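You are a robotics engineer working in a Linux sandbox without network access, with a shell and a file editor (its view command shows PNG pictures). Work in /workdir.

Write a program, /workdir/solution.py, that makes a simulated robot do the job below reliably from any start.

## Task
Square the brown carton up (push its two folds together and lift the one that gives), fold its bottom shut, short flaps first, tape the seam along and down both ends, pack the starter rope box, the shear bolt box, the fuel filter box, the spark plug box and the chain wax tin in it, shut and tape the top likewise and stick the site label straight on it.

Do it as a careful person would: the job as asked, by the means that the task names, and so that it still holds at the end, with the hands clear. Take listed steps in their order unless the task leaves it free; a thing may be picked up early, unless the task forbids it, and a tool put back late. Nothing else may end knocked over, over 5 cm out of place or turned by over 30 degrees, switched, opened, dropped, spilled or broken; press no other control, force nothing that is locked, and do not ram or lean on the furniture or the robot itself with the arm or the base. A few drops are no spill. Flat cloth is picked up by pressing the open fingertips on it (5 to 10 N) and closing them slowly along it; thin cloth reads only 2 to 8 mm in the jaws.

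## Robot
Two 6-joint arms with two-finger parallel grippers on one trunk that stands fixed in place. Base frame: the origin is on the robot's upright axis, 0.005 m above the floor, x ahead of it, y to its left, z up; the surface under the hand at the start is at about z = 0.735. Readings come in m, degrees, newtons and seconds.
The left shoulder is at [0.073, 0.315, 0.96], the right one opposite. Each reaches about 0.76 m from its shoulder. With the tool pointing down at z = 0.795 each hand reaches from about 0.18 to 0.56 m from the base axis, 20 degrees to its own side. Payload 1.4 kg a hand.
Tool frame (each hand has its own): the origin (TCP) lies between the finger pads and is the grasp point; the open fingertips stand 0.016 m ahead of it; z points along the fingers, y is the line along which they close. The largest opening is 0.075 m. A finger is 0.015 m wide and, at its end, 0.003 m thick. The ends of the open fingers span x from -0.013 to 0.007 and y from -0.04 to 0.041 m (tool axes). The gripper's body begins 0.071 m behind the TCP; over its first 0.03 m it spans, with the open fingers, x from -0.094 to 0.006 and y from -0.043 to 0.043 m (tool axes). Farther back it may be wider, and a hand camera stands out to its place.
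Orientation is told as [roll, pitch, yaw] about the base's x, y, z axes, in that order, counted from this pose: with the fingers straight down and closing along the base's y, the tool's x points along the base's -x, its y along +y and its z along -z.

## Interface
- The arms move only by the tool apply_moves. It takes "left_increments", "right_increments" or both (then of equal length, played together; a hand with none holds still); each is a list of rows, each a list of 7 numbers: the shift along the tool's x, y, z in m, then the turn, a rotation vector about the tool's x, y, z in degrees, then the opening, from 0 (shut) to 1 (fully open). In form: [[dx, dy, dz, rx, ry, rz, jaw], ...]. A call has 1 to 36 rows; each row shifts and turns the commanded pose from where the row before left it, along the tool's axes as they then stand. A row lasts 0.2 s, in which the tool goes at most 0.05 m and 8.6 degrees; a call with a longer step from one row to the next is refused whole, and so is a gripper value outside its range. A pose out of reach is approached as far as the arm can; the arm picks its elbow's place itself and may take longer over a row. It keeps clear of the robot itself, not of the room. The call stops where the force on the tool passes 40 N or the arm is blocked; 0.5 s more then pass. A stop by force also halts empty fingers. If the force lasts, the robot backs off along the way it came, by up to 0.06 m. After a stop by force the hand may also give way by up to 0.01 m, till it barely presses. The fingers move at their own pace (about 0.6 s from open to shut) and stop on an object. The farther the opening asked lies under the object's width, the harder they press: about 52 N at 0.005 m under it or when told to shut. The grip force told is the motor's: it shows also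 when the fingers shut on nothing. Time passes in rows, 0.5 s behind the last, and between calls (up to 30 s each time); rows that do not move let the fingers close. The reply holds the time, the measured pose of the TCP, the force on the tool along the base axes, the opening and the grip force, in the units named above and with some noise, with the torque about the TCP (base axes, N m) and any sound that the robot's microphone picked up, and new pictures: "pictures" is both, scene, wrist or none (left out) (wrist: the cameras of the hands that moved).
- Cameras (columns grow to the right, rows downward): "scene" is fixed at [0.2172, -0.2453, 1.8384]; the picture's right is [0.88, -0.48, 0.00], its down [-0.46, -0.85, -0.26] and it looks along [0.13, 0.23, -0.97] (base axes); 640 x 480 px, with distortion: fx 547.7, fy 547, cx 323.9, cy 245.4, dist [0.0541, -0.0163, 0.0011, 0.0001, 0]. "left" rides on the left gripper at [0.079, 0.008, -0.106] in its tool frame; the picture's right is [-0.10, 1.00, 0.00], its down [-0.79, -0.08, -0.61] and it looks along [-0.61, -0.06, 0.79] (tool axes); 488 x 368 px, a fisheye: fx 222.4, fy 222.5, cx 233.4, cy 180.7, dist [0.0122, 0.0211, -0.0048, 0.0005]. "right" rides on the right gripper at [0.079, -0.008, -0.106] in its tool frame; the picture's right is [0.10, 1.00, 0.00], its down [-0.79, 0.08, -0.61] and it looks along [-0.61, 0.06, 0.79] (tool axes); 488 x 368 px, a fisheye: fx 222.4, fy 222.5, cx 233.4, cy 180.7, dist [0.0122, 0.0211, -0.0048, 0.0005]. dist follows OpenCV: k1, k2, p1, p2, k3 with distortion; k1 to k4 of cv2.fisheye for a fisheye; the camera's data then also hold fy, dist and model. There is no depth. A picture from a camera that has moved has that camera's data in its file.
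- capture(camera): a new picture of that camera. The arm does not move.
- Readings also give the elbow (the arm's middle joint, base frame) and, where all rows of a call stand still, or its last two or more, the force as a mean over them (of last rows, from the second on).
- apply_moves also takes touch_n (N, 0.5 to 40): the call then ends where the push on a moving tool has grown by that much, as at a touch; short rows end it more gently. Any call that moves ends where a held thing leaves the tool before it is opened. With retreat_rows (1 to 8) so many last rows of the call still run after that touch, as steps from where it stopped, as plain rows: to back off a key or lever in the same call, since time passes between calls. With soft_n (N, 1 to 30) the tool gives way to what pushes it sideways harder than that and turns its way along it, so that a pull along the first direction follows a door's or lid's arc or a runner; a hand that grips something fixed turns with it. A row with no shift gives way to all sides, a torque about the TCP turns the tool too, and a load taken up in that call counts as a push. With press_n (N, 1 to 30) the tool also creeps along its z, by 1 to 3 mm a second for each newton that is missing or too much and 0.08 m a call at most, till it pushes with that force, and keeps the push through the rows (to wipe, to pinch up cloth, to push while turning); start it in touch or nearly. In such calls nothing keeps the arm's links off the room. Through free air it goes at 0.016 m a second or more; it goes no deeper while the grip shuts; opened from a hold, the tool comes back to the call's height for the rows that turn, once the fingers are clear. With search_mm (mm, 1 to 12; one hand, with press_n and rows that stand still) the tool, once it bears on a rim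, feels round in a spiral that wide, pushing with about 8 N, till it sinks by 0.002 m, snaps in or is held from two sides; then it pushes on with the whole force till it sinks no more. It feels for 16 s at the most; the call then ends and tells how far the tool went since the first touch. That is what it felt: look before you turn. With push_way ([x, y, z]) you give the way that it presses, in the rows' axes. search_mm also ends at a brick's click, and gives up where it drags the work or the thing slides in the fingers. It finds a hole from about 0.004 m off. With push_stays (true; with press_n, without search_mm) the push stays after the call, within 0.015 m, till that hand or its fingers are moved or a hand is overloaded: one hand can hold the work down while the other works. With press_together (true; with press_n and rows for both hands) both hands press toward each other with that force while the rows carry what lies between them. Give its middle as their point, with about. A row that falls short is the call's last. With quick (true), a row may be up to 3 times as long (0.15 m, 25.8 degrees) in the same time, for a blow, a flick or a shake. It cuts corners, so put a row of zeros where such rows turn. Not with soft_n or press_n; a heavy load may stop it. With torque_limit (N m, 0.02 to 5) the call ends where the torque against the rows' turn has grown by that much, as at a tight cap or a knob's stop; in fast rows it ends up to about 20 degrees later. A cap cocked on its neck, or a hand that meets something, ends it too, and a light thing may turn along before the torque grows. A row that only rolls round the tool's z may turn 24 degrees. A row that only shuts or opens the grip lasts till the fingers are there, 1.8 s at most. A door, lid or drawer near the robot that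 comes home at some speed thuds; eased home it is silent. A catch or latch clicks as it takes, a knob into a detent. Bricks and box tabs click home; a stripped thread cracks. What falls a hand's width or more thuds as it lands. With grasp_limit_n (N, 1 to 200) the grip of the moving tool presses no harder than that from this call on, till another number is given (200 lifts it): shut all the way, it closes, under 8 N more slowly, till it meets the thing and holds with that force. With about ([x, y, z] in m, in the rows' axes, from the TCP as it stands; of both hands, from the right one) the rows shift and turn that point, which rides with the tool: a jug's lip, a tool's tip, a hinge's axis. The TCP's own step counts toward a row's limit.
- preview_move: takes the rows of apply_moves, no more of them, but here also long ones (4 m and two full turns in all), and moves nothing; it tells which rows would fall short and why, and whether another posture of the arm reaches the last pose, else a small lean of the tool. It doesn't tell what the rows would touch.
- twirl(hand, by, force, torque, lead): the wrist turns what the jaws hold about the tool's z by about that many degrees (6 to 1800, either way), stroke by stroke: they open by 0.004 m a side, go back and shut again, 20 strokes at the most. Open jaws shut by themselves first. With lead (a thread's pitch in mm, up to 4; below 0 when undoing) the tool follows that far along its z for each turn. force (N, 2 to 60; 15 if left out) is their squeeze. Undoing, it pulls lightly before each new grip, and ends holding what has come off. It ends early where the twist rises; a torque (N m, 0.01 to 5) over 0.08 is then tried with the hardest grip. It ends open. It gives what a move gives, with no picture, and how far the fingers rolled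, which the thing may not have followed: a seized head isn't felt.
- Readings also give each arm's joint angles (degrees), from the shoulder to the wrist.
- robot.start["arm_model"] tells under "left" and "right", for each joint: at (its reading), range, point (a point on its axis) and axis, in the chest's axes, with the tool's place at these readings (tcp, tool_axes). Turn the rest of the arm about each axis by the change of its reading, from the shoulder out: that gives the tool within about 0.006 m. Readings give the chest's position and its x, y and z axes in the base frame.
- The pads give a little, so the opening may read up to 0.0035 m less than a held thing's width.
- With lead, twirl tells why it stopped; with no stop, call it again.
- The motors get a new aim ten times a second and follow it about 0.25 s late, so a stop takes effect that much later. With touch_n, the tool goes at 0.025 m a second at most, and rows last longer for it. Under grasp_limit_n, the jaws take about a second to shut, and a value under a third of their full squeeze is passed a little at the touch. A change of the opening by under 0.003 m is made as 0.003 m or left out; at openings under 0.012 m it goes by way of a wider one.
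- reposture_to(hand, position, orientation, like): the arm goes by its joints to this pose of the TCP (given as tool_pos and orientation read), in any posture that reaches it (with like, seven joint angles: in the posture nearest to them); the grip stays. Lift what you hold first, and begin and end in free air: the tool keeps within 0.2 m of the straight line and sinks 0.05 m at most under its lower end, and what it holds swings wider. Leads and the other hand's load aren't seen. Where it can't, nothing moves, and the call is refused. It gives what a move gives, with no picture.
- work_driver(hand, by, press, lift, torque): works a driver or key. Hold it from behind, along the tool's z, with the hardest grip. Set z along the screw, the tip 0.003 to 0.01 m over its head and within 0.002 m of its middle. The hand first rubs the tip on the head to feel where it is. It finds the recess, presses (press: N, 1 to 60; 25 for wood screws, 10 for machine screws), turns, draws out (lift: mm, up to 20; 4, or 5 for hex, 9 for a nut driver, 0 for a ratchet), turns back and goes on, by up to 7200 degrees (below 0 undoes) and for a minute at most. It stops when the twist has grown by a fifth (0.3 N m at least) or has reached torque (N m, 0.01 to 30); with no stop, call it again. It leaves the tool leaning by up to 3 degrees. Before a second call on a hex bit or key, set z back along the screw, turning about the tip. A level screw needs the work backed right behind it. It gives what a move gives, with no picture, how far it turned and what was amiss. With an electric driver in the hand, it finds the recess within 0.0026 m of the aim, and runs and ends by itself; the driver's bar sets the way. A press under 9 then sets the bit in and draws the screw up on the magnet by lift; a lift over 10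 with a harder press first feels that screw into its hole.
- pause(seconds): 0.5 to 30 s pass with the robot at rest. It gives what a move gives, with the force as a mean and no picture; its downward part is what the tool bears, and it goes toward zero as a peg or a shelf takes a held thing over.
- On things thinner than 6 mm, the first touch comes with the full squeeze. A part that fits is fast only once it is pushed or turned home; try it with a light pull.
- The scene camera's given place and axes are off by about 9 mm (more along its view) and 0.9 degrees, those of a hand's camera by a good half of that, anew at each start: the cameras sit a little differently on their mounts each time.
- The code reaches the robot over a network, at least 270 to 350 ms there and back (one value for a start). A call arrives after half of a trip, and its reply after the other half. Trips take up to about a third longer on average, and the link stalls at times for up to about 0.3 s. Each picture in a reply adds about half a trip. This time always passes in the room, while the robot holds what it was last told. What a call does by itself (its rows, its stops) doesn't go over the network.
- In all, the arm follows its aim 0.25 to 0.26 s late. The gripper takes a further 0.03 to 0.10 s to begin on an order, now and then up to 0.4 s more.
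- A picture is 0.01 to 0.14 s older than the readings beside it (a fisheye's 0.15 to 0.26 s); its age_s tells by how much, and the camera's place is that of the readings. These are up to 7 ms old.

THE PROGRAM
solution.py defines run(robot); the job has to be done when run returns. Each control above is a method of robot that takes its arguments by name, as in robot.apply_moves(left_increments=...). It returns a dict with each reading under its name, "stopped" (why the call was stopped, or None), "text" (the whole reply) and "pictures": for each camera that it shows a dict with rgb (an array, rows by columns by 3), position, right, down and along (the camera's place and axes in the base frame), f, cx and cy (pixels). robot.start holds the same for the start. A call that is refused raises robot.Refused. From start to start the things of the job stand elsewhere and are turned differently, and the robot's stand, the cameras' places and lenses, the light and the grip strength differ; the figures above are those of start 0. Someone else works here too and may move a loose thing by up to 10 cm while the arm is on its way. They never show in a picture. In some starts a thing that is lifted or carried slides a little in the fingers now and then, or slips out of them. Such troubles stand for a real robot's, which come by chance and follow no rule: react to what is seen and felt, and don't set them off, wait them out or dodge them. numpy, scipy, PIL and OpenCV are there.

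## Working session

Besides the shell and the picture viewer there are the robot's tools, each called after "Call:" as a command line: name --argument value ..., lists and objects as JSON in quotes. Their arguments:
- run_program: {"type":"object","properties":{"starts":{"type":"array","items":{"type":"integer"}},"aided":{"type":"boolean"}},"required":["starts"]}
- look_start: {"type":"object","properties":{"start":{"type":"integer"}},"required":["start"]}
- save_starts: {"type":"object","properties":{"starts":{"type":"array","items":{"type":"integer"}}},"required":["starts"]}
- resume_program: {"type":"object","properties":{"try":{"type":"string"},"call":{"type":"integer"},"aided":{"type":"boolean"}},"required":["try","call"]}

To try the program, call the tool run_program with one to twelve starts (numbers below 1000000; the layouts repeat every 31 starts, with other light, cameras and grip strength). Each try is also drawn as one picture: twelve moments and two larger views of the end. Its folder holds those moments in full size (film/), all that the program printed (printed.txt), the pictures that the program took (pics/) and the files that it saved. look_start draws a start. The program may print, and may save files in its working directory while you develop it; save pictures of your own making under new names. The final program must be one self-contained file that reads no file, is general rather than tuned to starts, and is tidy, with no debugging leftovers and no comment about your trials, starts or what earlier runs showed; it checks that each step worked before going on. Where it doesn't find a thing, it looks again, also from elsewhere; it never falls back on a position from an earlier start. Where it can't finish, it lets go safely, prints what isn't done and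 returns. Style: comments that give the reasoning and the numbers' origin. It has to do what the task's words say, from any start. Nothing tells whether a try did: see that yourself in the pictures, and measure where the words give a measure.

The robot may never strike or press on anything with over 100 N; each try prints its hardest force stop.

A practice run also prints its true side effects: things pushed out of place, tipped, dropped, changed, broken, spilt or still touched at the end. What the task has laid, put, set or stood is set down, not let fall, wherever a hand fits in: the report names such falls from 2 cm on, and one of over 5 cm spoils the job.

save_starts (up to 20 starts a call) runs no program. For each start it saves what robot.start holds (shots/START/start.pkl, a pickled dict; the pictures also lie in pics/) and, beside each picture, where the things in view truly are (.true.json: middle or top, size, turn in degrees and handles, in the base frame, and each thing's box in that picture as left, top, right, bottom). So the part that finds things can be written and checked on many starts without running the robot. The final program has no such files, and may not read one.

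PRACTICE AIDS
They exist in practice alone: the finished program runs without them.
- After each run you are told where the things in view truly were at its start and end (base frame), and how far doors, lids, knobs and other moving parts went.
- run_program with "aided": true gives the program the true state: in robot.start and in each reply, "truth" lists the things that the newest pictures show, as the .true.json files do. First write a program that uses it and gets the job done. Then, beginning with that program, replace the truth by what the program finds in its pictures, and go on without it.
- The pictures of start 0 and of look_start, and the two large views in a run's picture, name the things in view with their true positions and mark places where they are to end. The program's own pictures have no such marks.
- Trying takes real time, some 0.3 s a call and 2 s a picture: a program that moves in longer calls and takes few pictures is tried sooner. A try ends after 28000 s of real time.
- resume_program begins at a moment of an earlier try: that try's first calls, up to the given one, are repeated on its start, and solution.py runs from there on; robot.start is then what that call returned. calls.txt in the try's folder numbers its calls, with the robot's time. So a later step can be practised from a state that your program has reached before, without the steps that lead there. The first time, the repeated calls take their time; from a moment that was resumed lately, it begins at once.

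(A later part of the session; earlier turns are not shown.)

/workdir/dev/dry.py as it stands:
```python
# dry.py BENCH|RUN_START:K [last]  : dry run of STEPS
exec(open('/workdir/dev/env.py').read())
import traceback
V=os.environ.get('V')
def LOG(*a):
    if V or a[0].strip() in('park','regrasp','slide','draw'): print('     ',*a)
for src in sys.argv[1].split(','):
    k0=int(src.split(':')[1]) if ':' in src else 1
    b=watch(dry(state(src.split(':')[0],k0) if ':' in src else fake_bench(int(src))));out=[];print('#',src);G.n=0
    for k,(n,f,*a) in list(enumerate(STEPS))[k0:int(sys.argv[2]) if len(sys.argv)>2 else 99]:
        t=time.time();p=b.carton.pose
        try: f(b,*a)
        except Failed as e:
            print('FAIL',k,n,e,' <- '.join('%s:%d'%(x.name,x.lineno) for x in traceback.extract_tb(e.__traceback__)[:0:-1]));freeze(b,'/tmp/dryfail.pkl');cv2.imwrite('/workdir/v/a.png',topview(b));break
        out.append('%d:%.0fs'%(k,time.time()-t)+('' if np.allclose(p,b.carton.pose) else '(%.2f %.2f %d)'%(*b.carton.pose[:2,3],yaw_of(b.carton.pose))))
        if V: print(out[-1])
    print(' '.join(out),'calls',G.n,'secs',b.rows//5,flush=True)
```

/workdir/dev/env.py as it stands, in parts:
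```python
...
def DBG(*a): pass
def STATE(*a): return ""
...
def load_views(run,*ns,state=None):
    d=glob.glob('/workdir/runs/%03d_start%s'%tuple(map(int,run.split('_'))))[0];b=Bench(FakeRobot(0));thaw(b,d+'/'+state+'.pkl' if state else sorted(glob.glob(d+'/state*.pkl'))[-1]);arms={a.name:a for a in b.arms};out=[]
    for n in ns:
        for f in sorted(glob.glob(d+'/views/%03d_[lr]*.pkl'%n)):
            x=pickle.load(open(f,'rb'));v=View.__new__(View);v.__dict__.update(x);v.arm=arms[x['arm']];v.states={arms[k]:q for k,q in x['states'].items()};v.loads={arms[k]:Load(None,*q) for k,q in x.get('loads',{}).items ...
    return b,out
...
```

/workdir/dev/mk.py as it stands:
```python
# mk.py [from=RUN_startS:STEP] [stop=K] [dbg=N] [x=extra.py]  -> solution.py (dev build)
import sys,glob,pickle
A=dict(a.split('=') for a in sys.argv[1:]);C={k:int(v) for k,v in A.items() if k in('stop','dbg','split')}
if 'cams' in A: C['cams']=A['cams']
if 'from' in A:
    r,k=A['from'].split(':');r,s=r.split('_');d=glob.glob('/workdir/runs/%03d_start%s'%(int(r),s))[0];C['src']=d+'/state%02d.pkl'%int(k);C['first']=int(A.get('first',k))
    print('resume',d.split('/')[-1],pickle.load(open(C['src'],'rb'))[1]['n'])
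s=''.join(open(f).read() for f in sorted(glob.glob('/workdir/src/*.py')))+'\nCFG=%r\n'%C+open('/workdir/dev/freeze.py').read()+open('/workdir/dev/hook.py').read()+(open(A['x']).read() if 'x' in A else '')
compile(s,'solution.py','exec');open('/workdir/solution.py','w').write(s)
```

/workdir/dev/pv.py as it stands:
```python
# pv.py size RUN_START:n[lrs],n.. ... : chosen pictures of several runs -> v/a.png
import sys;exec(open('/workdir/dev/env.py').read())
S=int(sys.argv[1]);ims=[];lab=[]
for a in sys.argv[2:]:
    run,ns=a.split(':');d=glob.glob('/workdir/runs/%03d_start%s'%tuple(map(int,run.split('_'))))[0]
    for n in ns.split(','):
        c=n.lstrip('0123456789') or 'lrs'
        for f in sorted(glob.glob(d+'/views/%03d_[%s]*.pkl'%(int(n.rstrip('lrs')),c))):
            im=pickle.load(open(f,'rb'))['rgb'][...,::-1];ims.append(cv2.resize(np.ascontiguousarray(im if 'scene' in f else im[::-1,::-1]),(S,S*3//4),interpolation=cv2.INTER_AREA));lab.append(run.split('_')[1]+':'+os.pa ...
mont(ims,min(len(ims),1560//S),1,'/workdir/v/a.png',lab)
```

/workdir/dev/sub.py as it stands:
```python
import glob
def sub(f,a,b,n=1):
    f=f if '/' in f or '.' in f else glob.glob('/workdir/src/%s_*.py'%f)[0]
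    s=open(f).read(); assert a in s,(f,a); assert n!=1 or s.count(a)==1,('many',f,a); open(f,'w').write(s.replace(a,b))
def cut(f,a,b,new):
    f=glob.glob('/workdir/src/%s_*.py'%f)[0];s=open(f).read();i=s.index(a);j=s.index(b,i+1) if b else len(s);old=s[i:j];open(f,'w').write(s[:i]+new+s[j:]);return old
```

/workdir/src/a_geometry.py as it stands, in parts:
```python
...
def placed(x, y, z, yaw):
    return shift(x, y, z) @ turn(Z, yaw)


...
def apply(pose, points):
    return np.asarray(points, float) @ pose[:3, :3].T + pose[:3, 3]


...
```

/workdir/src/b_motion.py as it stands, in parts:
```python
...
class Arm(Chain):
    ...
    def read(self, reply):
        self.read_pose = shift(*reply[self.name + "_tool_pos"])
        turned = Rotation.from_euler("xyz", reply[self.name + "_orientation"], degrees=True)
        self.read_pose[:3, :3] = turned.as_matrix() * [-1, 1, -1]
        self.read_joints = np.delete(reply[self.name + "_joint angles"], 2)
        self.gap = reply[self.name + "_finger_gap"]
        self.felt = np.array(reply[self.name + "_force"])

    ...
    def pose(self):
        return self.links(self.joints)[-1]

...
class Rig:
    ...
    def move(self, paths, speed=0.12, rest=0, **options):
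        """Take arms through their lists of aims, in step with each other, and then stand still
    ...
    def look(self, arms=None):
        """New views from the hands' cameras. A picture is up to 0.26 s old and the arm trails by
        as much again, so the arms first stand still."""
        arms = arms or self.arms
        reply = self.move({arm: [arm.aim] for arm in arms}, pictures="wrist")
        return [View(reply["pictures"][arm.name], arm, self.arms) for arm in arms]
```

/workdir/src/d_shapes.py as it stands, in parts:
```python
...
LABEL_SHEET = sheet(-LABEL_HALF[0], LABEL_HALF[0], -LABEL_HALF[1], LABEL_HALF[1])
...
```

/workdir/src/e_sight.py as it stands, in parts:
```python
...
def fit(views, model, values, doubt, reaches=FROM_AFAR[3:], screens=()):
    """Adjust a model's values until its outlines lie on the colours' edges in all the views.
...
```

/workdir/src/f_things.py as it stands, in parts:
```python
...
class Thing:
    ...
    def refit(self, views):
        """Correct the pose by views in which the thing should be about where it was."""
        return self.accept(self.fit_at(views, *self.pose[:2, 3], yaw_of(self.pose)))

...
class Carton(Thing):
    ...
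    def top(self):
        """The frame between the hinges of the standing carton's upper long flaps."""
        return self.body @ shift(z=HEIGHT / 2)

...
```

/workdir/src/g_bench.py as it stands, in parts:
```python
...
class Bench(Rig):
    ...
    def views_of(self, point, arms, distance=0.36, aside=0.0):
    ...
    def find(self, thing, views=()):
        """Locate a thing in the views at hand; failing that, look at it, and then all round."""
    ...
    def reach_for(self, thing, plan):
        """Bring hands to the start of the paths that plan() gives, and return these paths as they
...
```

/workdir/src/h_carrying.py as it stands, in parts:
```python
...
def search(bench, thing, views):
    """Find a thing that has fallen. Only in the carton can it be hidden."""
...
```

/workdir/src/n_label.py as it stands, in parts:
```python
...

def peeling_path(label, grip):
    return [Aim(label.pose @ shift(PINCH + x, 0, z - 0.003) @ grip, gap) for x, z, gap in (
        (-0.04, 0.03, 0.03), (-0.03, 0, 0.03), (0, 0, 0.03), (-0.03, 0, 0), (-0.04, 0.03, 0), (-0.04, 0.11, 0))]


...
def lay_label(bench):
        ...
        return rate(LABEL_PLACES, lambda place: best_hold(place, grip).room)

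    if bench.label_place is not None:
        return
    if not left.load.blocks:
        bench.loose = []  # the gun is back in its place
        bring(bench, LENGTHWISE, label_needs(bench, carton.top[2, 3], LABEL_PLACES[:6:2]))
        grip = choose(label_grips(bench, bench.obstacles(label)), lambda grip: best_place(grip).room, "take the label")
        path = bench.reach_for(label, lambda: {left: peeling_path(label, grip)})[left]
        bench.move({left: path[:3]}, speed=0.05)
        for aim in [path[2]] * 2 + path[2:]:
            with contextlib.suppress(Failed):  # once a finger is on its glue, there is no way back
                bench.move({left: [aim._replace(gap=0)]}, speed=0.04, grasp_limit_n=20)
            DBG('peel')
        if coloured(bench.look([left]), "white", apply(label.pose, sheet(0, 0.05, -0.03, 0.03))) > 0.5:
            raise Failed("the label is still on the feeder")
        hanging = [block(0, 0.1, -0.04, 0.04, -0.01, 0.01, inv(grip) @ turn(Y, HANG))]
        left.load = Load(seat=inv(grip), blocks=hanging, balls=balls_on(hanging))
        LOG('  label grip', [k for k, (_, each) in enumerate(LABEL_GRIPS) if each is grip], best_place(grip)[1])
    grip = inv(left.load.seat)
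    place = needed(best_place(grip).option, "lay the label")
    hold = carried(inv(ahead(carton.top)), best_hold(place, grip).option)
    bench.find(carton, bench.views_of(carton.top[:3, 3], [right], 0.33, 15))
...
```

Call:
resume_program --try "124_start19" --call 300 --aided true

```text
start 19: the program ran to its end; ended at 1173 s after 39 calls; force stops 0; side effects: none; picture: runs/125_start19/film.png
truly, at the start (base frame, m): brown carton middle [0.451, -0.023, 0.749], turned -77.0 degrees; starter rope box middle [0.335, 0.308, 0.759], turned -179.0 degrees; brown carton inside top [0.407, -0.034, 0.825], turned -77.0 degrees; shear bolt box middle [0.319, 0.231, 0.762], turned -178.0 degrees; fuel filter box middle [0.379, 0.147, 0.766], turned 32.0 degrees; spark plug box middle [0.408, 0.471, 0.76], turned -130.0 degrees; chain wax tin middle [0.397, -0.584, 0.764], turned -109.0 degrees; site label middle [0.523, 0.267, 0.822], turned -91.0 degrees; brown carton front bottom flap middle [0.364, -0.044, 0.749], turned to 0.0 degrees (shut 90.0, open 0.0); brown carton back bottom flap middle [0.399, -0.19, 0.758], turned to 0.0 degrees (shut 90.0, open 0.0); brown carton left bottom flap middle [0.36, -0.009, 0.755], turned to 0.0 degrees (shut 90.0, open 0.0); brown carton back wall middle [0.485, -0.169, 0.758], turned to 178.0 degrees (shut 90.0, open 0.0); brown carton left wall middle [0.443, 0.011, 0.755], turned to 2.0 degrees (shut 90.0, open 0.0); label feeder middle [0.549, 0.266, 0.784], turned -91.0 degrees; brown carton left top flap middle [0.525, 0.03, 0.755], turned to 0.0 degrees (shut 90.0, open 0.0); brown carton front top flap middle [0.537, -0.003, 0.749], turned to 0.0 degrees (shut 90.0, open 0.0)
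truly, at the end (base frame, m): brown carton middle [0.435, -0.017, 0.799], turned 8.0 degrees; site label middle [0.48, -0.059, 0.852], turned -82.0 degrees; red tape gun middle [0.464, -0.377, 0.776], turned -6.0 degrees
truly, parts that move: brown carton front bottom flap turns from 90 (shut) to 0 (open) degrees: 0 at the start, -1.5 to 90.5 on the way, 90 at the end; brown carton back bottom flap turns from 90 (shut) to 0 (open) degrees: 0 at the start, -7.6 to 90.6 on the way, 90 at the end; brown carton left bottom flap turns from 90 (shut) to 0 (open) degrees: 0 at the start, 0 to 163.1 on the way, 89.7 at the end; brown carton back wall turns from 90 (shut) to 0 (open) degrees: 178 at the start, 45 to 178 on the way, 88.2 at the end; brown carton left wall turns from 90 (shut) to 0 (open) degrees: 2 at the start, 2 to 135 on the way, 91.8 at the end; brown carton left top flap turns from 90 (shut) to 0 (open) degrees: 0 at the start, -1.5 to 164.8 on the way, 98.3 at the end; brown carton front top flap turns from 90 (shut) to 0 (open) degrees: 0 at the start, 0 to 90.6 on the way, 90.5 at the end; brown carton back top flap turns from 90 (shut) to 0 (open) degrees: 0 at the start, -0.8 to 90.6 on the way, 90.5 at the end
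```

```bash
cd /workdir && cat runs/125_start19/log.txt | sed 's/np.float64//g; s/ \+/ /g' | cut -c1-130; python3 dev/pv.py 312 125_19:305l,308l,310l,312l,314l,316l,317l,307l,309l,311l,313l,315l
```

```text
== 17 lay the label on #300 t=0 cpu=1
 spot [ 0.435 -0.095] 7 0.015 here
 fit #302 label [0.514 0.268] [-1] m0.85 189 d[-1 2 0] 
 > peel #305 t=1052 |l e[ 9 3 12] 3d F[-1 1 3] g0 |r e[-2 -2 -1] 1d F[ 0 0 -2] g41 bbf=90 btf=90 fbf=90 ftf=90 lbf=89 ltf=98 lw=91
 > peel #307 t=1055 |l e[ 9 3 12] 3d F[-3 0 3] g0 |r e[-2 -2 -1] 1d F[ 0 -1 -1] g41 bbf=90 btf=90 fbf=90 ftf=90 lbf=89 ltf=98 lw=9
 > peel #309 t=1057 |l e[ 9 3 12] 3d F[-2 0 4] g0 |r e[-2 -2 -1] 1d F[ 0 0 -1] g41 bbf=90 btf=90 fbf=90 ftf=90 lbf=89 ltf=98 lw=91
 > peel #311 t=1060 |l e[3 1 6] 1d F[0 0 0] g0 |r e[-2 -2 -1] 1d F[ 0 0 -2] g41 bbf=90 btf=90 fbf=90 ftf=90 lbf=89 ltf=98 lw=91 br
 > peel #313 t=1064 |l e[ 0 0 -1] 0d F[ 2 -1 -3] g0 |r e[-2 -2 -1] 1d F[ 0 1 -2] g41 bbf=90 btf=90 fbf=90 ftf=90 lbf=89 ltf=98 lw=
 > peel #315 t=1068 |l e[1 1 0] 0d F[ 0 -1 -2] g0 |r e[-2 -2 -1] 1d F[ 1 0 -1] g41 bbf=90 btf=90 fbf=90 ftf=90 lbf=89 ltf=98 lw=91
 label grip [6] 0.015
 fit #318 carton [ 0.437 -0.095] [-172 89 90 90 90 90] m0.94 690 d[2 0 0] bbf=90 btf=90 fbf=90 ftf=90 lbf=89 ltf=98 lw=91 brown=[0
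 fit #321 carton [ 0.435 -0.095] [-172 88 90 90 90 90] m0.70 1346 d[-1 0 0] btf=90 fbf=90 ftf=90 lbf=89 ltf=98 lw=91 rtf=97 brown=
== 18 press it down #326 t=1108 cpu=5
 fit #329 carton [ 0.436 -0.094] [-172 88 90 90 90 90] m0.77 1428 d[1 1 0] bbf=90 btf=90 fbf=90 ftf=90 lbf=89 ltf=98 lw=91 brown=[
 label (array([ 0.002, -0.001, -0.005, -0.174]), (0.9524847281569253), (372.6715231411157)) -82 w=91 brown=[0.435, -0.017] 8
 fit #332 carton [ 0.435 -0.096] [-174 88 90 90 90 90] m0.73 1025 d[-1 -1 -1] bbf=90 btf=90 fbf=90 ftf=90 lbf=89 ltf=98 lw=91 rtf=
 fit #338 carton [ 0.434 -0.095] [-173 88 90 90 90 90] m0.76 1459 d[0 1 1] bbf=90 btf=90 fbf=90 ftf=90 lbf=89 ltf=98 lw=91 brown=[
 label (array([ 0. , 0. , -0.006, 0.254]), (0.9523605131549271), (371.96175784950714)) -82 w=91 brown=[0.435, -0.017] 8
== 19 take the hands away #338 t=1167 cpu=7
== END #339 t=1173
```

View /workdir/v/a.png

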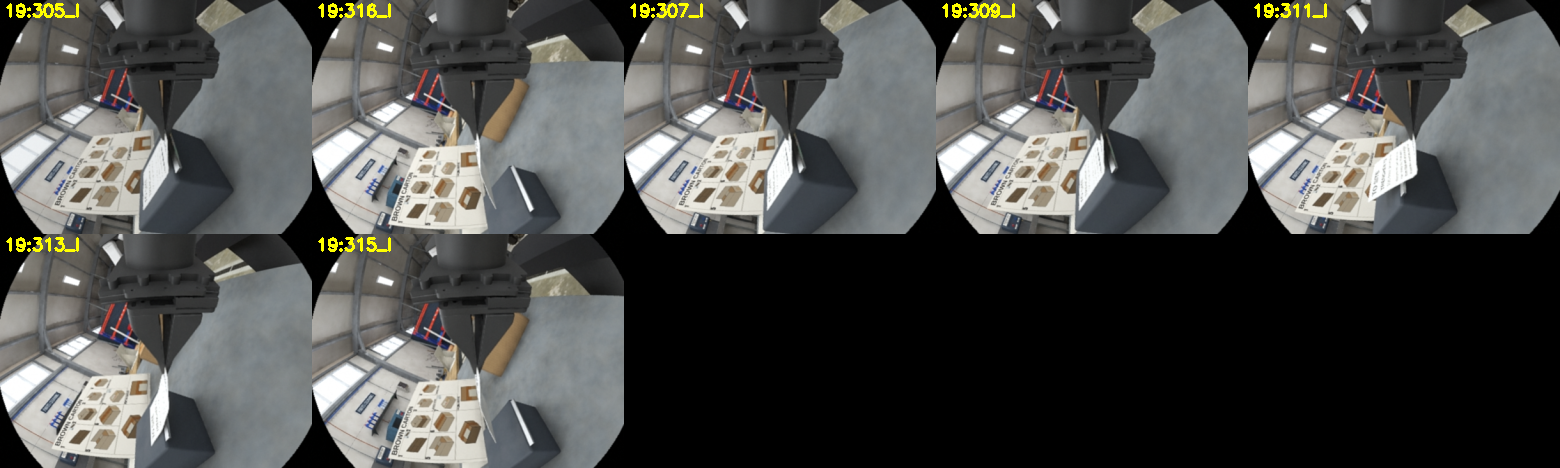

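```bash
cd /workdir && grep -n "FEEDER\|^LABEL\|^LONG\|^HEIGHT" src/d_shapes.py; cat > /tmp/a.py <<'E'
exec(open('/workdir/dev/env.py').read())
import re
for run in ['125_19','124_15','124_18','124_21','117_3','117_8','117_10','117_5','111_0']:
  d=glob.glob('runs/%s_start%s'%tuple(run.split('_')))[0];n=int(re.search(r'fit #(\d{3}) label',open(d+'/log.txt').read())[1])
  b,V=load_views(run,n,state='state17');L=b.label.pose
  f=fit(V,lambda v:{'white':apply(L@placed(*v),LABEL_SHEET)},[0,0,0,0],[.02,.02,.02,10])
  g=fit(V,lambda v:{'white':apply(L@placed(*v),LABEL_SHEET)},[0,0,0,0],[.02,.02,1e-5,10])
  print(run,f.values*[1e3,1e3,1e3,1],round(f.match,2),f.doubt*[1e3,1e3,1e3,1],g.values*[1e3,1e3,1e3,1],round(g.match,2),b.carton.top[2,3].round(4))
E
python3 /tmp/a.py
```

```text
115:LONG, SHORT, HEIGHT, FLAP, CARD = 0.22, 0.15, 0.101, 0.075, 0.004
168:LABEL_HALF = np.array([0.057, 0.038])
169:LABEL_SHEET = sheet(-LABEL_HALF[0], LABEL_HALF[0], -LABEL_HALF[1], LABEL_HALF[1])
170:FEEDER_HEIGHT = 0.0755
171:FEEDER_BOXES = [(-0.033, 0.085, -0.06, 0.06, -FEEDER_HEIGHT, 0), (-0.057, 0, -0.045, 0.045, -0.015, 0)]
125_19 [-2.496  3.214  0.628  0.222] 0.85 [3.272 3.161 1.695 2.051] [-1.468  2.279  0.     0.196] 0.85 0.105
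124_15 [-0.269  3.548 -2.603 -1.059] 0.83 [3.254 5.172 1.688 3.29 ] [-3.353 10.751 -0.    -0.361] 0.75 0.105
124_18 [ 3.027  0.901 -1.678  0.541] 0.96 [3.215 1.603 1.82  1.499] [ 0.215  2.166 -0.     0.902] 0.96 0.105
124_21 [-1.742  0.351  0.298  0.105] 0.96 [3.205 1.56  1.77  1.52 ] [-1.315  0.136  0.     0.19 ] 0.96 0.105
117_3 [ 0.028  0.851 -2.098 -0.505] 0.75 [3.269 5.264 1.715 3.268] [-2.863  5.98  -0.    -1.543] 0.71 0.105
117_8 [-2.412 -1.175  0.254  0.436] 0.96 [3.056 1.461 1.735 1.487] [-2.071 -1.267  0.     0.507] 0.96 0.105
117_10 [-0.316  1.386 -0.458  0.572] 0.96 [3.656 1.709 1.88  1.621] [-1.101  1.794 -0.     0.637] 0.96 0.105
117_5 [-3.721 -0.034  1.46   0.611] 0.96 [3.81  1.143 2.148 1.534] [-1.184 -0.151  0.     0.875] 0.96 0.105
111_0 [-3.35   2.085  1.73   0.676] 0.96 [3.361 1.741 1.809 1.576] [-0.477  0.482  0.     0.58 ] 0.96 0.105
```

```bash
cd /workdir && python3 - <<'E'
exec(open('/workdir/dev/sub.py').read())
sub('n','''def peeling_path(label, grip):
''','''def peeling_path(label, grip):
    """The fingers rise as they shut, since they bend the label's end up."""
''')
sub('n','''(0, 0, 0.03), (-0.03, 0, 0),''','''(0, 0, 0.03), *[(0.003, 0.007, 0)] * 2,
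        (-0.03, 0.005, 0),''')
sub('n','''        path = bench.reach_for(label, lambda: {left: peeling_path(label, grip)})[left]
''','''        from_afar = bench.views_of(label.pose[:3, 3], [left], 0.28)
        bench.find(label, from_afar)
        bench.reach_for(label, lambda: {left: peeling_path(label, grip)})
        label.refit(from_afar + bench.look([left]))  # from here alone it is seen almost edge on
        path = peeling_path(label, grip)
''')
sub('n','''        for aim in [path[2]] * 2 + path[2:]:
            with contextlib.suppress(Failed):  # once a finger is on its glue, there is no way back
                bench.move({left: [aim._replace(gap=0)]}, speed=0.04, grasp_limit_n=20)
            DBG('peel')
''','''        for aim in path[3:]:
            with contextlib.suppress(Failed):  # once a finger is on its glue, there is no way back
                bench.move({left: [aim]}, speed=0.04, grasp_limit_n=20)
            LOG('  peel', STATE(bench, [left]))
''')
E
python3 dev/dry.py 124_11:15 | cut -c1-200;  python3 dev/mk.py dbg=0
```

```text
# 124_11:15
   arms apart [-2  3]
   arms apart [ 3  8 38 26]
15:2s 16:3s 17:3s 18:1s 19:0s calls 51 secs 194
```

Call:
run_program --starts '[22,23,24,25,26,27,28,30]' --aided true

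```text
start 22: the program ran to its end; ended at 205 s after 86 calls; force stops 2, the hardest at 40 N; side effects: none; picture: runs/126_start22/film.png
truly, at the start (base frame, m): brown carton middle [0.404, 0.123, 0.746], turned -80.0 degrees; starter rope box middle [0.397, 0.52, 0.756], turned 33.0 degrees; brown carton inside top [0.36, 0.115, 0.823], turned -80.0 degrees; shear bolt box middle [0.255, 0.499, 0.759], turned 77.0 degrees; fuel filter box middle [0.373, 0.346, 0.763], turned -56.0 degrees; spark plug box middle [0.239, 0.3, 0.757], turned 38.0 degrees; chain wax tin middle [0.385, -0.442, 0.762], turned 67.0 degrees; site label middle [0.47, 0.353, 0.819], turned -80.0 degrees; label feeder middle [0.495, 0.358, 0.782], turned -80.0 degrees; red tape gun middle [0.492, -0.236, 0.773], turned 16.0 degrees; brown carton right bottom flap middle [0.353, -0.074, 0.748], turned to -0.0 degrees (shut 90.0, open 0.0); brown carton left wall middle [0.398, 0.157, 0.752], turned to 2.0 degrees (shut 90.0, open 0.0); brown carton left bottom flap middle [0.314, 0.143, 0.752], turned to 0.0 degrees (shut 90.0, open 0.0); brown carton left top flap middle [0.481, 0.172, 0.752], turned to 0.0 degrees (shut 90.0, open 0.0); brown carton back bottom flap middle [0.343, -0.04, 0.755], turned to 0.0 degrees (shut 90.0, open 0.0); brown carton right wall middle [0.437, -0.059, 0.748], turned to 2.0 degrees (shut 90.0, open 0.0)
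truly, at the end (base frame, m): brown carton middle [0.43, 0.079, 0.746], turned -91.0 degrees; starter rope box middle [0.397, 0.52, 0.756], turned 33.0 degrees; brown carton inside top [0.385, 0.08, 0.823], turned -91.0 degrees; shear bolt box middle [0.255, 0.499, 0.759], turned 77.0 degrees; fuel filter box middle [0.373, 0.346, 0.763], turned -56.0 degrees; spark plug box middle [0.239, 0.3, 0.757], turned 38.0 degrees; chain wax tin middle [0.385, -0.442, 0.762], turned 67.0 degrees; site label middle [0.47, 0.353, 0.819], turned -80.0 degrees; brown carton left wall middle [0.43, 0.116, 0.766], turned to 12.4 degrees (shut 90.0, open 0.0); brown carton left bottom flap middle [0.346, 0.117, 0.766], turned to -0.3 degrees (shut 90.0, open 0.0); brown carton left top flap middle [0.515, 0.115, 0.766], turned to -0.1 degrees (shut 90.0, open 0.0); brown carton right wall middle [0.428, -0.105, 0.762], turned to 12.4 degrees (shut 90.0, open 0.0); brown carton front bottom flap middle [0.341, 0.08, 0.747], turned to 1.1 degrees (shut 90.0, open 0.0); brown carton right bottom flap middle [0.343, -0.103, 0.762], turned to 0.3 degrees (shut 90.0, open 0.0); brown carton back wall middle [0.428, -0.067, 0.782], turned to 167.6 degrees (shut 90.0, open 0.0); brown carton front top flap middle [0.519, 0.078, 0.746], turned to 0.6 degrees (shut 90.0, open 0.0)
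truly, parts that move: brown carton right bottom flap turns from 90 (shut) to 0 (open) degrees: -0 at the start, -0 to 0.4 on the way, 0.3 at the end; brown carton left wall turns from 90 (shut) to 0 (open) degrees: 2 at the start, 2 to 39.7 on the way, 12.4 at the end; brown carton left bottom flap turns from 90 (shut) to 0 (open) degrees: 0 at the start, -0.4 to 0 on the way, -0.3 at the end; brown carton left top flap turns from 90 (shut) to 0 (open) degrees: 0 at the start, -0.1 to 0 on the way, -0.1 at the end; brown carton back bottom flap turns from 90 (shut) to 0 (open) degrees: 0 at the start, 0 to 0 on the way, 0 at the end; brown carton right wall turns from 90 (shut) to 0 (open) degrees: 2 at the start, 2 to 39.7 on the way, 12.4 at the end; brown carton front top flap turns from 90 (shut) to 0 (open) degrees: 0 at the start, 0 to 0.6 on the way, 0.6 at the end; brown carton front bottom flap turns from 90 (shut) to 0 (open) degrees: 0 at the start, 0 to 1.1 on the way, 1.1 at the end
Once more, since a move ended early (stopped in row 4 (right hand): the force on the tool passed its limit at 40 N (the readings are from after the stop); the commanded pose is now the measured one).
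Once more, since the carton does not stay square.
Once more, since a move ended early (stopped in row 1 (right hand): the force on the tool passed its limit at 40 N (the readings are from after the stop); the commanded pose is now the measured one).
Once more, since there is no room to square the carton up.
Once more, since there is no room to square the carton up.
FAIL there is no room to square the carton up

start 23: the program ran to its end; ended at 1207 s after 387 calls; force stops 1, the hardest at 40 N; side effects: sp carton front top is still touched; sp gun is still touched; picture: runs/126_start23/film.png
truly, at the start (base frame, m): brown carton middle [0.483, 0.14, 0.732], turned -73.0 degrees; starter rope box middle [0.429, 0.503, 0.742], turned -89.0 degrees; brown carton inside top [0.44, 0.127, 0.809], turned -73.0 degrees; shear bolt box middle [0.327, 0.407, 0.745], turned -21.0 degrees; fuel filter box middle [0.315, 0.534, 0.749], turned 159.0 degrees; spark plug box middle [0.45, 0.334, 0.743], turned 94.0 degrees; chain wax tin middle [0.453, -0.39, 0.748], turned 28.0 degrees; site label middle [0.569, 0.394, 0.805], turned -75.0 degrees; brown carton front bottom flap middle [0.398, 0.114, 0.732], turned to 0.0 degrees (shut 90.0, open 0.0); brown carton back bottom flap middle [0.441, -0.029, 0.741], turned to 0.0 degrees (shut 90.0, open 0.0); brown carton left bottom flap middle [0.392, 0.149, 0.739], turned to 0.0 degrees (shut 90.0, open 0.0); brown carton right bottom flap middle [0.455, -0.062, 0.735], turned to -0.0 degrees (shut 90.0, open 0.0); label feeder middle [0.594, 0.4, 0.768], turned -75.0 degrees; brown carton left wall middle [0.473, 0.173, 0.739], turned to 2.0 degrees (shut 90.0, open 0.0); brown carton back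 wall middle [0.526, -0.004, 0.741], turned to 178.0 degrees (shut 90.0, open 0.0); brown carton left top flap middle [0.555, 0.198, 0.739], turned to 0.0 degrees (shut 90.0, open 0.0)
truly, at the end (base frame, m): brown carton middle [0.425, 0.039, 0.783], turned 23.0 degrees; site label middle [0.569, 0.394, 0.805], turned -75.0 degrees; brown carton left top flap middle [0.385, -0.064, 0.825], turned to 96.2 degrees (shut 90.0, open 0.0); brown carton front top flap middle [0.44, 0.004, 0.833], turned to 90.5 degrees (shut 90.0, open 0.0); brown carton back top flap middle [0.464, -0.07, 0.833], turned to 90.4 degrees (shut 90.0, open 0.0); red tape gun middle [0.494, -0.018, 1.062], turned 19.0 degrees; brown carton left wall middle [0.349, -0.077, 0.783], turned to 92.4 degrees (shut 90.0, open 0.0); brown carton left bottom flap middle [0.385, -0.063, 0.736], turned to 89.7 degrees (shut 90.0, open 0.0); brown carton back wall middle [0.479, -0.105, 0.783], turned to 87.6 degrees (shut 90.0, open 0.0); brown carton right top flap middle [0.52, -0.002, 0.824], turned to 98.6 degrees (shut 90.0, open 0.0); brown carton right wall middle [0.555, 0.011, 0.783], turned to 92.4 degrees (shut 90.0, open 0.0)
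truly, parts that move: brown carton front bottom flap turns from 90 (shut) to 0 (open) degrees: 0 at the start, -1.5 to 90.5 on the way, 90 at the end; brown carton back bottom flap turns from 90 (shut) to 0 (open) degrees: 0 at the start, -6.5 to 90.5 on the way, 90 at the end; brown carton left bottom flap turns from 90 (shut) to 0 (open) degrees: 0 at the start, -0.7 to 158.5 on the way, 89.7 at the end; brown carton right bottom flap turns from 90 (shut) to 0 (open) degrees: -0 at the start, -0 to 163.2 on the way, 89.9 at the end; brown carton left wall turns from 90 (shut) to 0 (open) degrees: 2 at the start, 2 to 135 on the way, 92.4 at the end; brown carton back wall turns from 90 (shut) to 0 (open) degrees: 178 at the start, 45 to 178 on the way, 87.6 at the end; brown carton left top flap turns from 90 (shut) to 0 (open) degrees: 0 at the start, 0 to 161.3 on the way, 96.2 at the end; brown carton front top flap turns from 90 (shut) to 0 (open) degrees: 0 at the start, -0.5 to 90.6 on the way, 90.5 at the end
Once more, since a move ended early (stopped in row 3 (right hand): the force on the tool passed its limit at 40 N (the readings are from after the stop); the commanded pose is now the measured one).
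Once more, since a move ended early (out of reach).
Once more, since a move ended early (out of reach).
Once more, since a move ended early (out of reach).
Once more, since there is no room to run the tape gun.
Once more, since a move ended early (out of reach).
FAIL a move ended early (out of reach)

start 24: the program ran to its end; ended at 1207 s after 361 calls; force stops 0; side effects: none; picture: runs/126_start24/film.png
truly, at the start (base frame, m): starter rope box middle [0.526, 0.468, 0.761], turned 4.0 degrees; brown carton inside top [0.492, 0.072, 0.827], turned -80.0 degrees; shear bolt box middle [0.417, 0.456, 0.764], turned -79.0 degrees; fuel filter box middle [0.527, 0.23, 0.768], turned 7.0 degrees; spark plug box middle [0.387, 0.22, 0.762], turned -153.0 degrees; chain wax tin middle [0.555, -0.491, 0.766], turned 137.0 degrees; site label middle [0.601, 0.31, 0.824], turned -80.0 degrees; brown carton front bottom flap middle [0.448, 0.064, 0.75], turned to 0.0 degrees (shut 90.0, open 0.0); brown carton back bottom flap middle [0.474, -0.083, 0.759], turned to 0.0 degrees (shut 90.0, open 0.0); brown carton left bottom flap middle [0.446, 0.099, 0.757], turned to 0.0 degrees (shut 90.0, open 0.0); brown carton right bottom flap middle [0.484, -0.117, 0.753], turned to -0.0 degrees (shut 90.0, open 0.0); brown carton back wall middle [0.562, -0.068, 0.759], turned to 178.0 degrees (shut 90.0, open 0.0); brown carton left wall middle [0.529, 0.114, 0.757], turned to 2.0 degrees (shut 90.0, open 0.0); brown carton right wall middle [0.568, -0.103, 0.753], turned to 2.0 degrees (shut 90.0, open 0.0); brown carton left top flap middle [0.613, 0.129, 0.757], turned to 0.0 degrees (shut 90.0, open 0.0); brown carton front top flap middle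 [0.623, 0.095, 0.75], turned to 0.0 degrees (shut 90.0, open 0.0)
truly, at the end (base frame, m): brown carton middle [0.486, 0.005, 0.801], turned 14.0 degrees; site label middle [0.495, -0.043, 0.853], turned -77.0 degrees
truly, parts that move: brown carton front bottom flap turns from 90 (shut) to 0 (open) degrees: 0 at the start, -1.5 to 90.6 on the way, 90 at the end; brown carton back bottom flap turns from 90 (shut) to 0 (open) degrees: 0 at the start, -5.6 to 90.6 on the way, 90 at the end; brown carton left bottom flap turns from 90 (shut) to 0 (open) degrees: 0 at the start, 0 to 159.7 on the way, 89.7 at the end; brown carton right bottom flap turns from 90 (shut) to 0 (open) degrees: -0 at the start, -0.3 to 160.4 on the way, 89.7 at the end; brown carton back wall turns from 90 (shut) to 0 (open) degrees: 178 at the start, 45 to 178 on the way, 88.9 at the end; brown carton left wall turns from 90 (shut) to 0 (open) degrees: 2 at the start, 2 to 135 on the way, 91.1 at the end; brown carton right wall turns from 90 (shut) to 0 (open) degrees: 2 at the start, 2 to 135 on the way, 91.1 at the end; brown carton left top flap turns from 90 (shut) to 0 (open) degrees: 0 at the start, -1.4 to 158.3 on the way, 94.6 at the end
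Once more, since a move ended early (stopped in row 8 (left hand): the held thing left the tool; the commanded pose is now the measured one).

start 25: the program ran to its end; ended at 1132 s after 333 calls; force stops 0; side effects: none; picture: runs/126_start25/film.png
truly, at the start (base frame, m): brown carton middle [0.511, 0.018, 0.743], turned -93.0 degrees; starter rope box middle [0.446, 0.268, 0.753], turned 147.0 degrees; brown carton inside top [0.466, 0.02, 0.819], turned -93.0 degrees; shear bolt box middle [0.385, 0.442, 0.756], turned -2.0 degrees; fuel filter box middle [0.579, 0.41, 0.76], turned 22.0 degrees; spark plug box middle [0.352, 0.252, 0.754], turned 113.0 degrees; chain wax tin middle [0.388, -0.487, 0.758], turned -16.0 degrees; site label middle [0.603, 0.276, 0.816], turned -94.0 degrees; brown carton back bottom flap middle [0.415, -0.128, 0.752], turned to 0.0 degrees (shut 90.0, open 0.0); brown carton front bottom flap middle [0.422, 0.022, 0.743], turned to 0.0 degrees (shut 90.0, open 0.0); brown carton left bottom flap middle [0.428, 0.057, 0.749], turned to 0.0 degrees (shut 90.0, open 0.0); brown carton back wall middle [0.503, -0.132, 0.752], turned to 178.0 degrees (shut 90.0, open 0.0); brown carton left wall middle [0.512, 0.053, 0.749], turned to 2.0 degrees (shut 90.0, open 0.0); brown carton back top flap middle [0.592, -0.136, 0.752], turned to 0.0 degrees (shut 90.0, open 0.0); brown carton front top flap middle [0.599, 0.013, 0.743], turned to 0.0 degrees (shut 90.0, open 0.0); brown carton left top flap middle [0.597, 0.049, 0.749], turned to 0.0 degrees (shut 90.0, open 0.0)
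truly, at the end (base frame, m): site label middle [0.451, -0.034, 0.846], turned -76.0 degrees; red tape gun middle [0.503, -0.336, 0.77], turned 8.0 degrees
truly, parts that move: brown carton back bottom flap turns from 90 (shut) to 0 (open) degrees: 0 at the start, -6.8 to 90.6 on the way, 90 at the end; brown carton front bottom flap turns from 90 (shut) to 0 (open) degrees: 0 at the start, -1.5 to 90.6 on the way, 90 at the end; brown carton left bottom flap turns from 90 (shut) to 0 (open) degrees: 0 at the start, 0 to 160.8 on the way, 89.7 at the end; brown carton back wall turns from 90 (shut) to 0 (open) degrees: 178 at the start, 45 to 178 on the way, 88.8 at the end; brown carton left wall turns from 90 (shut) to 0 (open) degrees: 2 at the start, 2 to 135 on the way, 91.2 at the end; brown carton back top flap turns from 90 (shut) to 0 (open) degrees: 0 at the start, -0.8 to 90.6 on the way, 90.6 at the end; brown carton front top flap turns from 90 (shut) to 0 (open) degrees: 0 at the start, 0 to 90.5 on the way, 90.4 at the end; brown carton left top flap turns from 90 (shut) to 0 (open) degrees: 0 at the start, 0 to 160.1 on the way, 96 at the end

start 26: the program ran to its end; ended at 1527 s after 455 calls; force stops 0; side effects: none; picture: runs/126_start26/film.png
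truly, at the start (base frame, m): brown carton middle [0.497, 0.008, 0.749], turned -70.0 degrees; starter rope box middle [0.337, 0.183, 0.759], turned -147.0 degrees; brown carton inside top [0.456, -0.007, 0.826], turned -70.0 degrees; shear bolt box middle [0.427, 0.394, 0.762], turned 136.0 degrees; fuel filter box middle [0.286, 0.36, 0.766], turned -176.0 degrees; spark plug box middle [0.312, 0.065, 0.76], turned 103.0 degrees; chain wax tin middle [0.608, -0.568, 0.765], turned -179.0 degrees; site label middle [0.465, 0.257, 0.822], turned -105.0 degrees; brown carton front bottom flap middle [0.414, -0.022, 0.749], turned to 0.0 degrees (shut 90.0, open 0.0); brown carton left bottom flap middle [0.406, 0.012, 0.755], turned to 0.0 degrees (shut 90.0, open 0.0); brown carton back bottom flap middle [0.466, -0.163, 0.758], turned to 0.0 degrees (shut 90.0, open 0.0); brown carton right bottom flap middle [0.482, -0.195, 0.752], turned to -0.0 degrees (shut 90.0, open 0.0); brown carton left wall middle [0.485, 0.041, 0.755], turned to 2.0 degrees (shut 90.0, open 0.0); brown carton back wall middle [0.55, -0.132, 0.758], turned to 178.0 degrees (shut 90.0, open 0.0); label feeder middle [0.49, 0.25, 0.785], turned -105.0 degrees; brown carton right wall middle [0.562, -0.165, 0.752], turned to 2.0 degrees (shut 90.0, open 0.0)
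truly, at the end (base frame, m): brown carton middle [0.463, -0.049, 0.8], turned 4.0 degrees; site label middle [0.466, -0.096, 0.852], turned -85.0 degrees; red tape gun middle [0.563, -0.377, 0.776], turned 1.0 degrees
truly, parts that move: brown carton front bottom flap turns from 90 (shut) to 0 (open) degrees: 0 at the start, -1.5 to 90.6 on the way, 90 at the end; brown carton left bottom flap turns from 90 (shut) to 0 (open) degrees: 0 at the start, 0 to 162.4 on the way, 89.7 at the end; brown carton back bottom flap turns from 90 (shut) to 0 (open) degrees: 0 at the start, -7.9 to 90.6 on the way, 90 at the end; brown carton right bottom flap turns from 90 (shut) to 0 (open) degrees: -0 at the start, -0 to 158.5 on the way, 89.7 at the end; brown carton left wall turns from 90 (shut) to 0 (open) degrees: 2 at the start, 2 to 135 on the way, 91.2 at the end; brown carton back wall turns from 90 (shut) to 0 (open) degrees: 178 at the start, 45 to 178 on the way, 88.8 at the end; brown carton right wall turns from 90 (shut) to 0 (open) degrees: 2 at the start, 2 to 135 on the way, 91.2 at the end; brown carton left top flap turns from 90 (shut) to 0 (open) degrees: 0 at the start, -1.5 to 157.7 on the way, 94 at the end
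Once more, since the tape has not run from end to end in one piece.
Once more, since the tape has not run from end to end in one piece.
Once more, since the tape has not run from end to end in one piece.
Once more, since the tape has not run from end to end in one piece.

start 27: the program ran to its end; ended at 211 s after 88 calls; force stops 2, the hardest at 43 N; side effects: none; picture: runs/126_start27/film.png
truly, at the start (base frame, m): brown carton middle [0.522, 0.052, 0.736], turned -84.0 degrees; starter rope box middle [0.53, 0.295, 0.746], turned -68.0 degrees; brown carton inside top [0.478, 0.047, 0.813], turned -84.0 degrees; shear bolt box middle [0.501, 0.492, 0.749], turned 57.0 degrees; fuel filter box middle [0.413, 0.349, 0.753], turned -27.0 degrees; spark plug box middle [0.375, 0.026, 0.747], turned 103.0 degrees; chain wax tin middle [0.483, -0.448, 0.752], turned -67.0 degrees; site label middle [0.669, 0.297, 0.809], turned -93.0 degrees; red tape gun middle [0.55, -0.296, 0.763], turned 11.0 degrees; brown carton right bottom flap middle [0.457, -0.141, 0.739], turned to -0.0 degrees (shut 90.0, open 0.0); brown carton back bottom flap middle [0.449, -0.106, 0.745], turned to 0.0 degrees (shut 90.0, open 0.0); brown carton right wall middle [0.542, -0.132, 0.739], turned to 2.0 degrees (shut 90.0, open 0.0); brown carton back wall middle [0.538, -0.097, 0.745], turned to 178.0 degrees (shut 90.0, open 0.0)
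truly, at the end (base frame, m): brown carton middle [0.534, -0.028, 0.736], turned -82.0 degrees; starter rope box middle [0.53, 0.295, 0.746], turned -68.0 degrees; brown carton inside top [0.49, -0.034, 0.813], turned -82.0 degrees; shear bolt box middle [0.501, 0.492, 0.749], turned 57.0 degrees; fuel filter box middle [0.413, 0.349, 0.753], turned -27.0 degrees; spark plug box middle [0.389, 0.463, 0.747], turned -116.0 degrees; chain wax tin middle [0.483, -0.448, 0.752], turned -67.0 degrees; site label middle [0.669, 0.297, 0.809], turned -93.0 degrees; brown carton left wall middle [0.529, 0.008, 0.75], turned to 7.9 degrees (shut 90.0, open 0.0); brown carton left bottom flap middle [0.445, -0.005, 0.751], turned to -0.5 degrees (shut 90.0, open 0.0); brown carton back bottom flap middle [0.468, -0.188, 0.761], turned to 0.1 degrees (shut 90.0, open 0.0); brown carton back wall middle [0.555, -0.175, 0.761], turned to 172.1 degrees (shut 90.0, open 0.0); brown carton left top flap middle [0.613, 0.02, 0.75], turned to 0.3 degrees (shut 90.0, open 0.0); brown carton front bottom flap middle [0.446, -0.041, 0.737], turned to 0.9 degrees (shut 90.0, open 0.0); brown carton front top flap middle [0.622, -0.015, 0.736], turned to 0.3 degrees (shut 90.0, open 0.0); brown carton back top flap middle [0.643, -0.162, 0.761], turned to 0.1 degrees (shut 90.0, open 0.0)
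truly, parts that move: brown carton right bottom flap turns from 90 (shut) to 0 (open) degrees: -0 at the start, -0.1 to 0.5 on the way, 0.3 at the end; brown carton back bottom flap turns from 90 (shut) to 0 (open) degrees: 0 at the start, 0 to 0.1 on the way, 0.1 at the end; brown carton right wall turns from 90 (shut) to 0 (open) degrees: 2 at the start, 2 to 50.4 on the way, 7.9 at the end; brown carton back wall turns from 90 (shut) to 0 (open) degrees: 178 at the start, 129.6 to 178 on the way, 172.1 at the end; brown carton left bottom flap turns from 90 (shut) to 0 (open) degrees: 0 at the start, -0.5 to 0.1 on the way, -0.5 at the end; brown carton left wall turns from 90 (shut) to 0 (open) degrees: 2 at the start, 2 to 50.4 on the way, 7.9 at the end; brown carton front bottom flap turns from 90 (shut) to 0 (open) degrees: 0 at the start, 0 to 0.9 on the way, 0.9 at the end; brown carton left top flap turns from 90 (shut) to 0 (open) degrees: 0 at the start, 0 to 0.4 on the way, 0.3 at the end
Once more, since a move ended early (stopped in row 2 (right hand): the force on the tool passed its limit at 40 N (the readings are from after the stop); the commanded pose is now the measured one).
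Once more, since a move ended early (stopped in row 1 (right hand): the force on the tool passed its limit at 43 N (the readings are from after the stop); the commanded pose is now the measured one).
Once more, since the carton does not stay square.
Once more, since there is no room to square the carton up.
Once more, since there is no room to square the carton up.
FAIL there is no room to square the carton up

start 28: the program ran to its end; ended at 1260 s after 399 calls; force stops 0; side effects: none; picture: runs/126_start28/film.png
truly, at the start (base frame, m): brown carton middle [0.412, 0.14, 0.735], turned -54.0 degrees; starter rope box middle [0.528, 0.552, 0.745], turned 134.0 degrees; brown carton inside top [0.376, 0.114, 0.812], turned -54.0 degrees; shear bolt box middle [0.381, 0.544, 0.748], turned -89.0 degrees; fuel filter box middle [0.373, 0.354, 0.752], turned -62.0 degrees; spark plug box middle [0.281, 0.342, 0.746], turned 90.0 degrees; chain wax tin middle [0.511, -0.364, 0.751], turned -34.0 degrees; site label middle [0.499, 0.384, 0.809], turned -76.0 degrees; brown carton front bottom flap middle [0.341, 0.088, 0.735], turned to 0.0 degrees (shut 90.0, open 0.0); brown carton left bottom flap middle [0.323, 0.118, 0.742], turned to 0.0 degrees (shut 90.0, open 0.0); brown carton back bottom flap middle [0.429, -0.033, 0.744], turned to 0.0 degrees (shut 90.0, open 0.0); brown carton left wall middle [0.391, 0.169, 0.742], turned to 2.0 degrees (shut 90.0, open 0.0); brown carton back wall middle [0.501, 0.019, 0.744], turned to 178.0 degrees (shut 90.0, open 0.0); brown carton left top flap middle [0.46, 0.219, 0.742], turned to 0.0 degrees (shut 90.0, open 0.0); brown carton front top flap middle [0.484, 0.193, 0.735], turned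 to 0.0 degrees (shut 90.0, open 0.0); brown carton back top flap middle [0.572, 0.072, 0.744], turned to 0.0 degrees (shut 90.0, open 0.0)
truly, at the end (base frame, m): brown carton middle [0.453, -0.055, 0.786], turned -152.0 degrees; site label middle [0.499, 0.384, 0.809], turned -76.0 degrees; red tape gun middle [0.515, -0.168, 0.762], turned 9.0 degrees; brown carton front top flap middle [0.435, -0.021, 0.836], turned to 90.8 degrees (shut 90.0, open 0.0); brown carton front bottom flap middle [0.435, -0.021, 0.735], turned to 90.0 degrees (shut 90.0, open 0.0); brown carton right top flap middle [0.352, -0.022, 0.827], turned to 97.9 degrees (shut 90.0, open 0.0); brown carton right wall middle [0.319, -0.039, 0.786], turned to 90.4 degrees (shut 90.0, open 0.0); label feeder middle [0.525, 0.39, 0.771], turned -76.0 degrees; brown carton back top flap middle [0.4, 0.048, 0.836], turned to 90.9 degrees (shut 90.0, open 0.0); brown carton back wall middle [0.382, 0.082, 0.786], turned to 89.6 degrees (shut 90.0, open 0.0); leaflet middle [0.792, 0.26, 0.866], turned -91.0 degrees
truly, parts that move: brown carton front bottom flap turns from 90 (shut) to 0 (open) degrees: 0 at the start, -1.5 to 90.7 on the way, 90 at the end; brown carton left bottom flap turns from 90 (shut) to 0 (open) degrees: 0 at the start, 0 to 161.3 on the way, 89.7 at the end; brown carton back bottom flap turns from 90 (shut) to 0 (open) degrees: 0 at the start, -6.3 to 90.7 on the way, 90 at the end; brown carton left wall turns from 90 (shut) to 0 (open) degrees: 2 at the start, 2 to 135 on the way, 90.4 at the end; brown carton back wall turns from 90 (shut) to 0 (open) degrees: 178 at the start, 45 to 178 on the way, 89.6 at the end; brown carton left top flap turns from 90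 (shut) to 0 (open) degrees: 0 at the start, -6.6 to 150.1 on the way, 99.2 at the end; brown carton front top flap turns from 90 (shut) to 0 (open) degrees: 0 at the start, -0.1 to 90.8 on the way, 90.8 at the end; brown carton back top flap turns from 90 (shut) to 0 (open) degrees: 0 at the start, -0.6 to 91 on the way, 90.9 at the end
Once more, since a move ended early (out of reach).
Once more, since the label is still on the feeder.
Once more, since the label is still on the feeder.
Once more, since the label is still on the feeder.
Once more, since the label is still on the feeder.
Once more, since the label is still on the feeder.
FAIL the label is still on the feeder

start 30: the program ran to its end; ended at 1287 s after 403 calls; force stops 0; side effects: sp gun is still touched; picture: runs/126_start30/film.png
truly, at the start (base frame, m): brown carton middle [0.489, 0.208, 0.75], turned -71.0 degrees; starter rope box middle [0.28, 0.57, 0.76], turned 121.0 degrees; brown carton inside top [0.447, 0.193, 0.826], turned -71.0 degrees; shear bolt box middle [0.253, 0.462, 0.763], turned -169.0 degrees; fuel filter box middle [0.361, 0.361, 0.767], turned 102.0 degrees; spark plug box middle [0.279, 0.34, 0.761], turned -83.0 degrees; chain wax tin middle [0.538, -0.328, 0.765], turned -2.0 degrees; site label middle [0.476, 0.44, 0.823], turned -60.0 degrees; brown carton back bottom flap middle [0.455, 0.037, 0.759], turned to 0.0 degrees (shut 90.0, open 0.0); label feeder middle [0.498, 0.453, 0.785], turned -60.0 degrees; brown carton left bottom flap middle [0.397, 0.213, 0.756], turned to 0.0 degrees (shut 90.0, open 0.0); brown carton right bottom flap middle [0.47, 0.006, 0.752], turned to -0.0 degrees (shut 90.0, open 0.0); brown carton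 front bottom flap middle [0.405, 0.179, 0.75], turned to 0.0 degrees (shut 90.0, open 0.0); brown carton left wall middle [0.477, 0.241, 0.756], turned to 2.0 degrees (shut 90.0, open 0.0); brown carton left top flap middle [0.558, 0.269, 0.756], turned to 0.0 degrees (shut 90.0, open 0.0); brown carton back wall middle [0.539, 0.067, 0.759], turned to 178.0 degrees (shut 90.0, open 0.0)
truly, at the end (base frame, m): brown carton middle [0.408, 0.048, 0.8], turned 26.0 degrees; site label middle [0.476, 0.44, 0.823], turned -60.0 degrees; brown carton left top flap middle [0.375, -0.054, 0.84], turned to 100.7 degrees (shut 90.0, open 0.0); brown carton front top flap middle [0.425, 0.013, 0.85], turned to 91.0 degrees (shut 90.0, open 0.0); brown carton back top flap middle [0.459, -0.057, 0.851], turned to 90.8 degrees (shut 90.0, open 0.0); red tape gun middle [0.478, 0.0, 1.089], turned 23.0 degrees; brown carton left wall middle [0.341, -0.071, 0.8], turned to 90.0 degrees (shut 90.0, open 0.0); brown carton left bottom flap middle [0.376, -0.054, 0.753], turned to 89.7 degrees (shut 90.0, open 0.0); brown carton back wall middle [0.475, -0.091, 0.8], turned to 90.0 degrees (shut 90.0, open 0.0); leaflet middle [0.813, 0.064, 0.881], turned -85.0 degrees
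truly, parts that move: brown carton back bottom flap turns from 90 (shut) to 0 (open) degrees: 0 at the start, -5.5 to 91.1 on the way, 90.1 at the end; brown carton left bottom flap turns from 90 (shut) to 0 (open) degrees: 0 at the start, 0 to 158.1 on the way, 89.7 at the end; brown carton right bottom flap turns from 90 (shut) to 0 (open) degrees: -0 at the start, -1.2 to 162.5 on the way, 89.9 at the end; brown carton front bottom flap turns from 90 (shut) to 0 (open) degrees: 0 at the start, -1.5 to 91.3 on the way, 90 at the end; brown carton left wall turns from 90 (shut) to 0 (open) degrees: 2 at the start, 2 to 135 on the way, 90 at the end; brown carton left top flap turns from 90 (shut) to 0 (open) degrees: 0 at the start, -0.8 to 153.4 on the way, 100.7 at the end; brown carton back wall turns from 90 (shut) to 0 (open) degrees: 178 at the start, 45 to 178 on the way, 90 at the end; brown carton front top flap turns from 90 (shut) to 0 (open) degrees: 0 at the start, -0.4 to 91.1 on the way, 91 at the end
Once more, since the tape has not run from end to end in one piece.
While tipping the carton, a move ended early (stopped in row 14 (left hand): the held thing left the tool; the commanded pose is now the measured one).
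Once more, since the grasp missed the spark plug box.
Once more, since the spark plug box is not where the hands expect it.
Once more, since a move ended early (out of reach).
Once more, since a move ended early (out of reach).
Once more, since a move ended early (out of reach).
Once more, since a move ended early (out of reach).
Once more, since a move ended early (out of reach).
FAIL a move ended early (out of reach)
```

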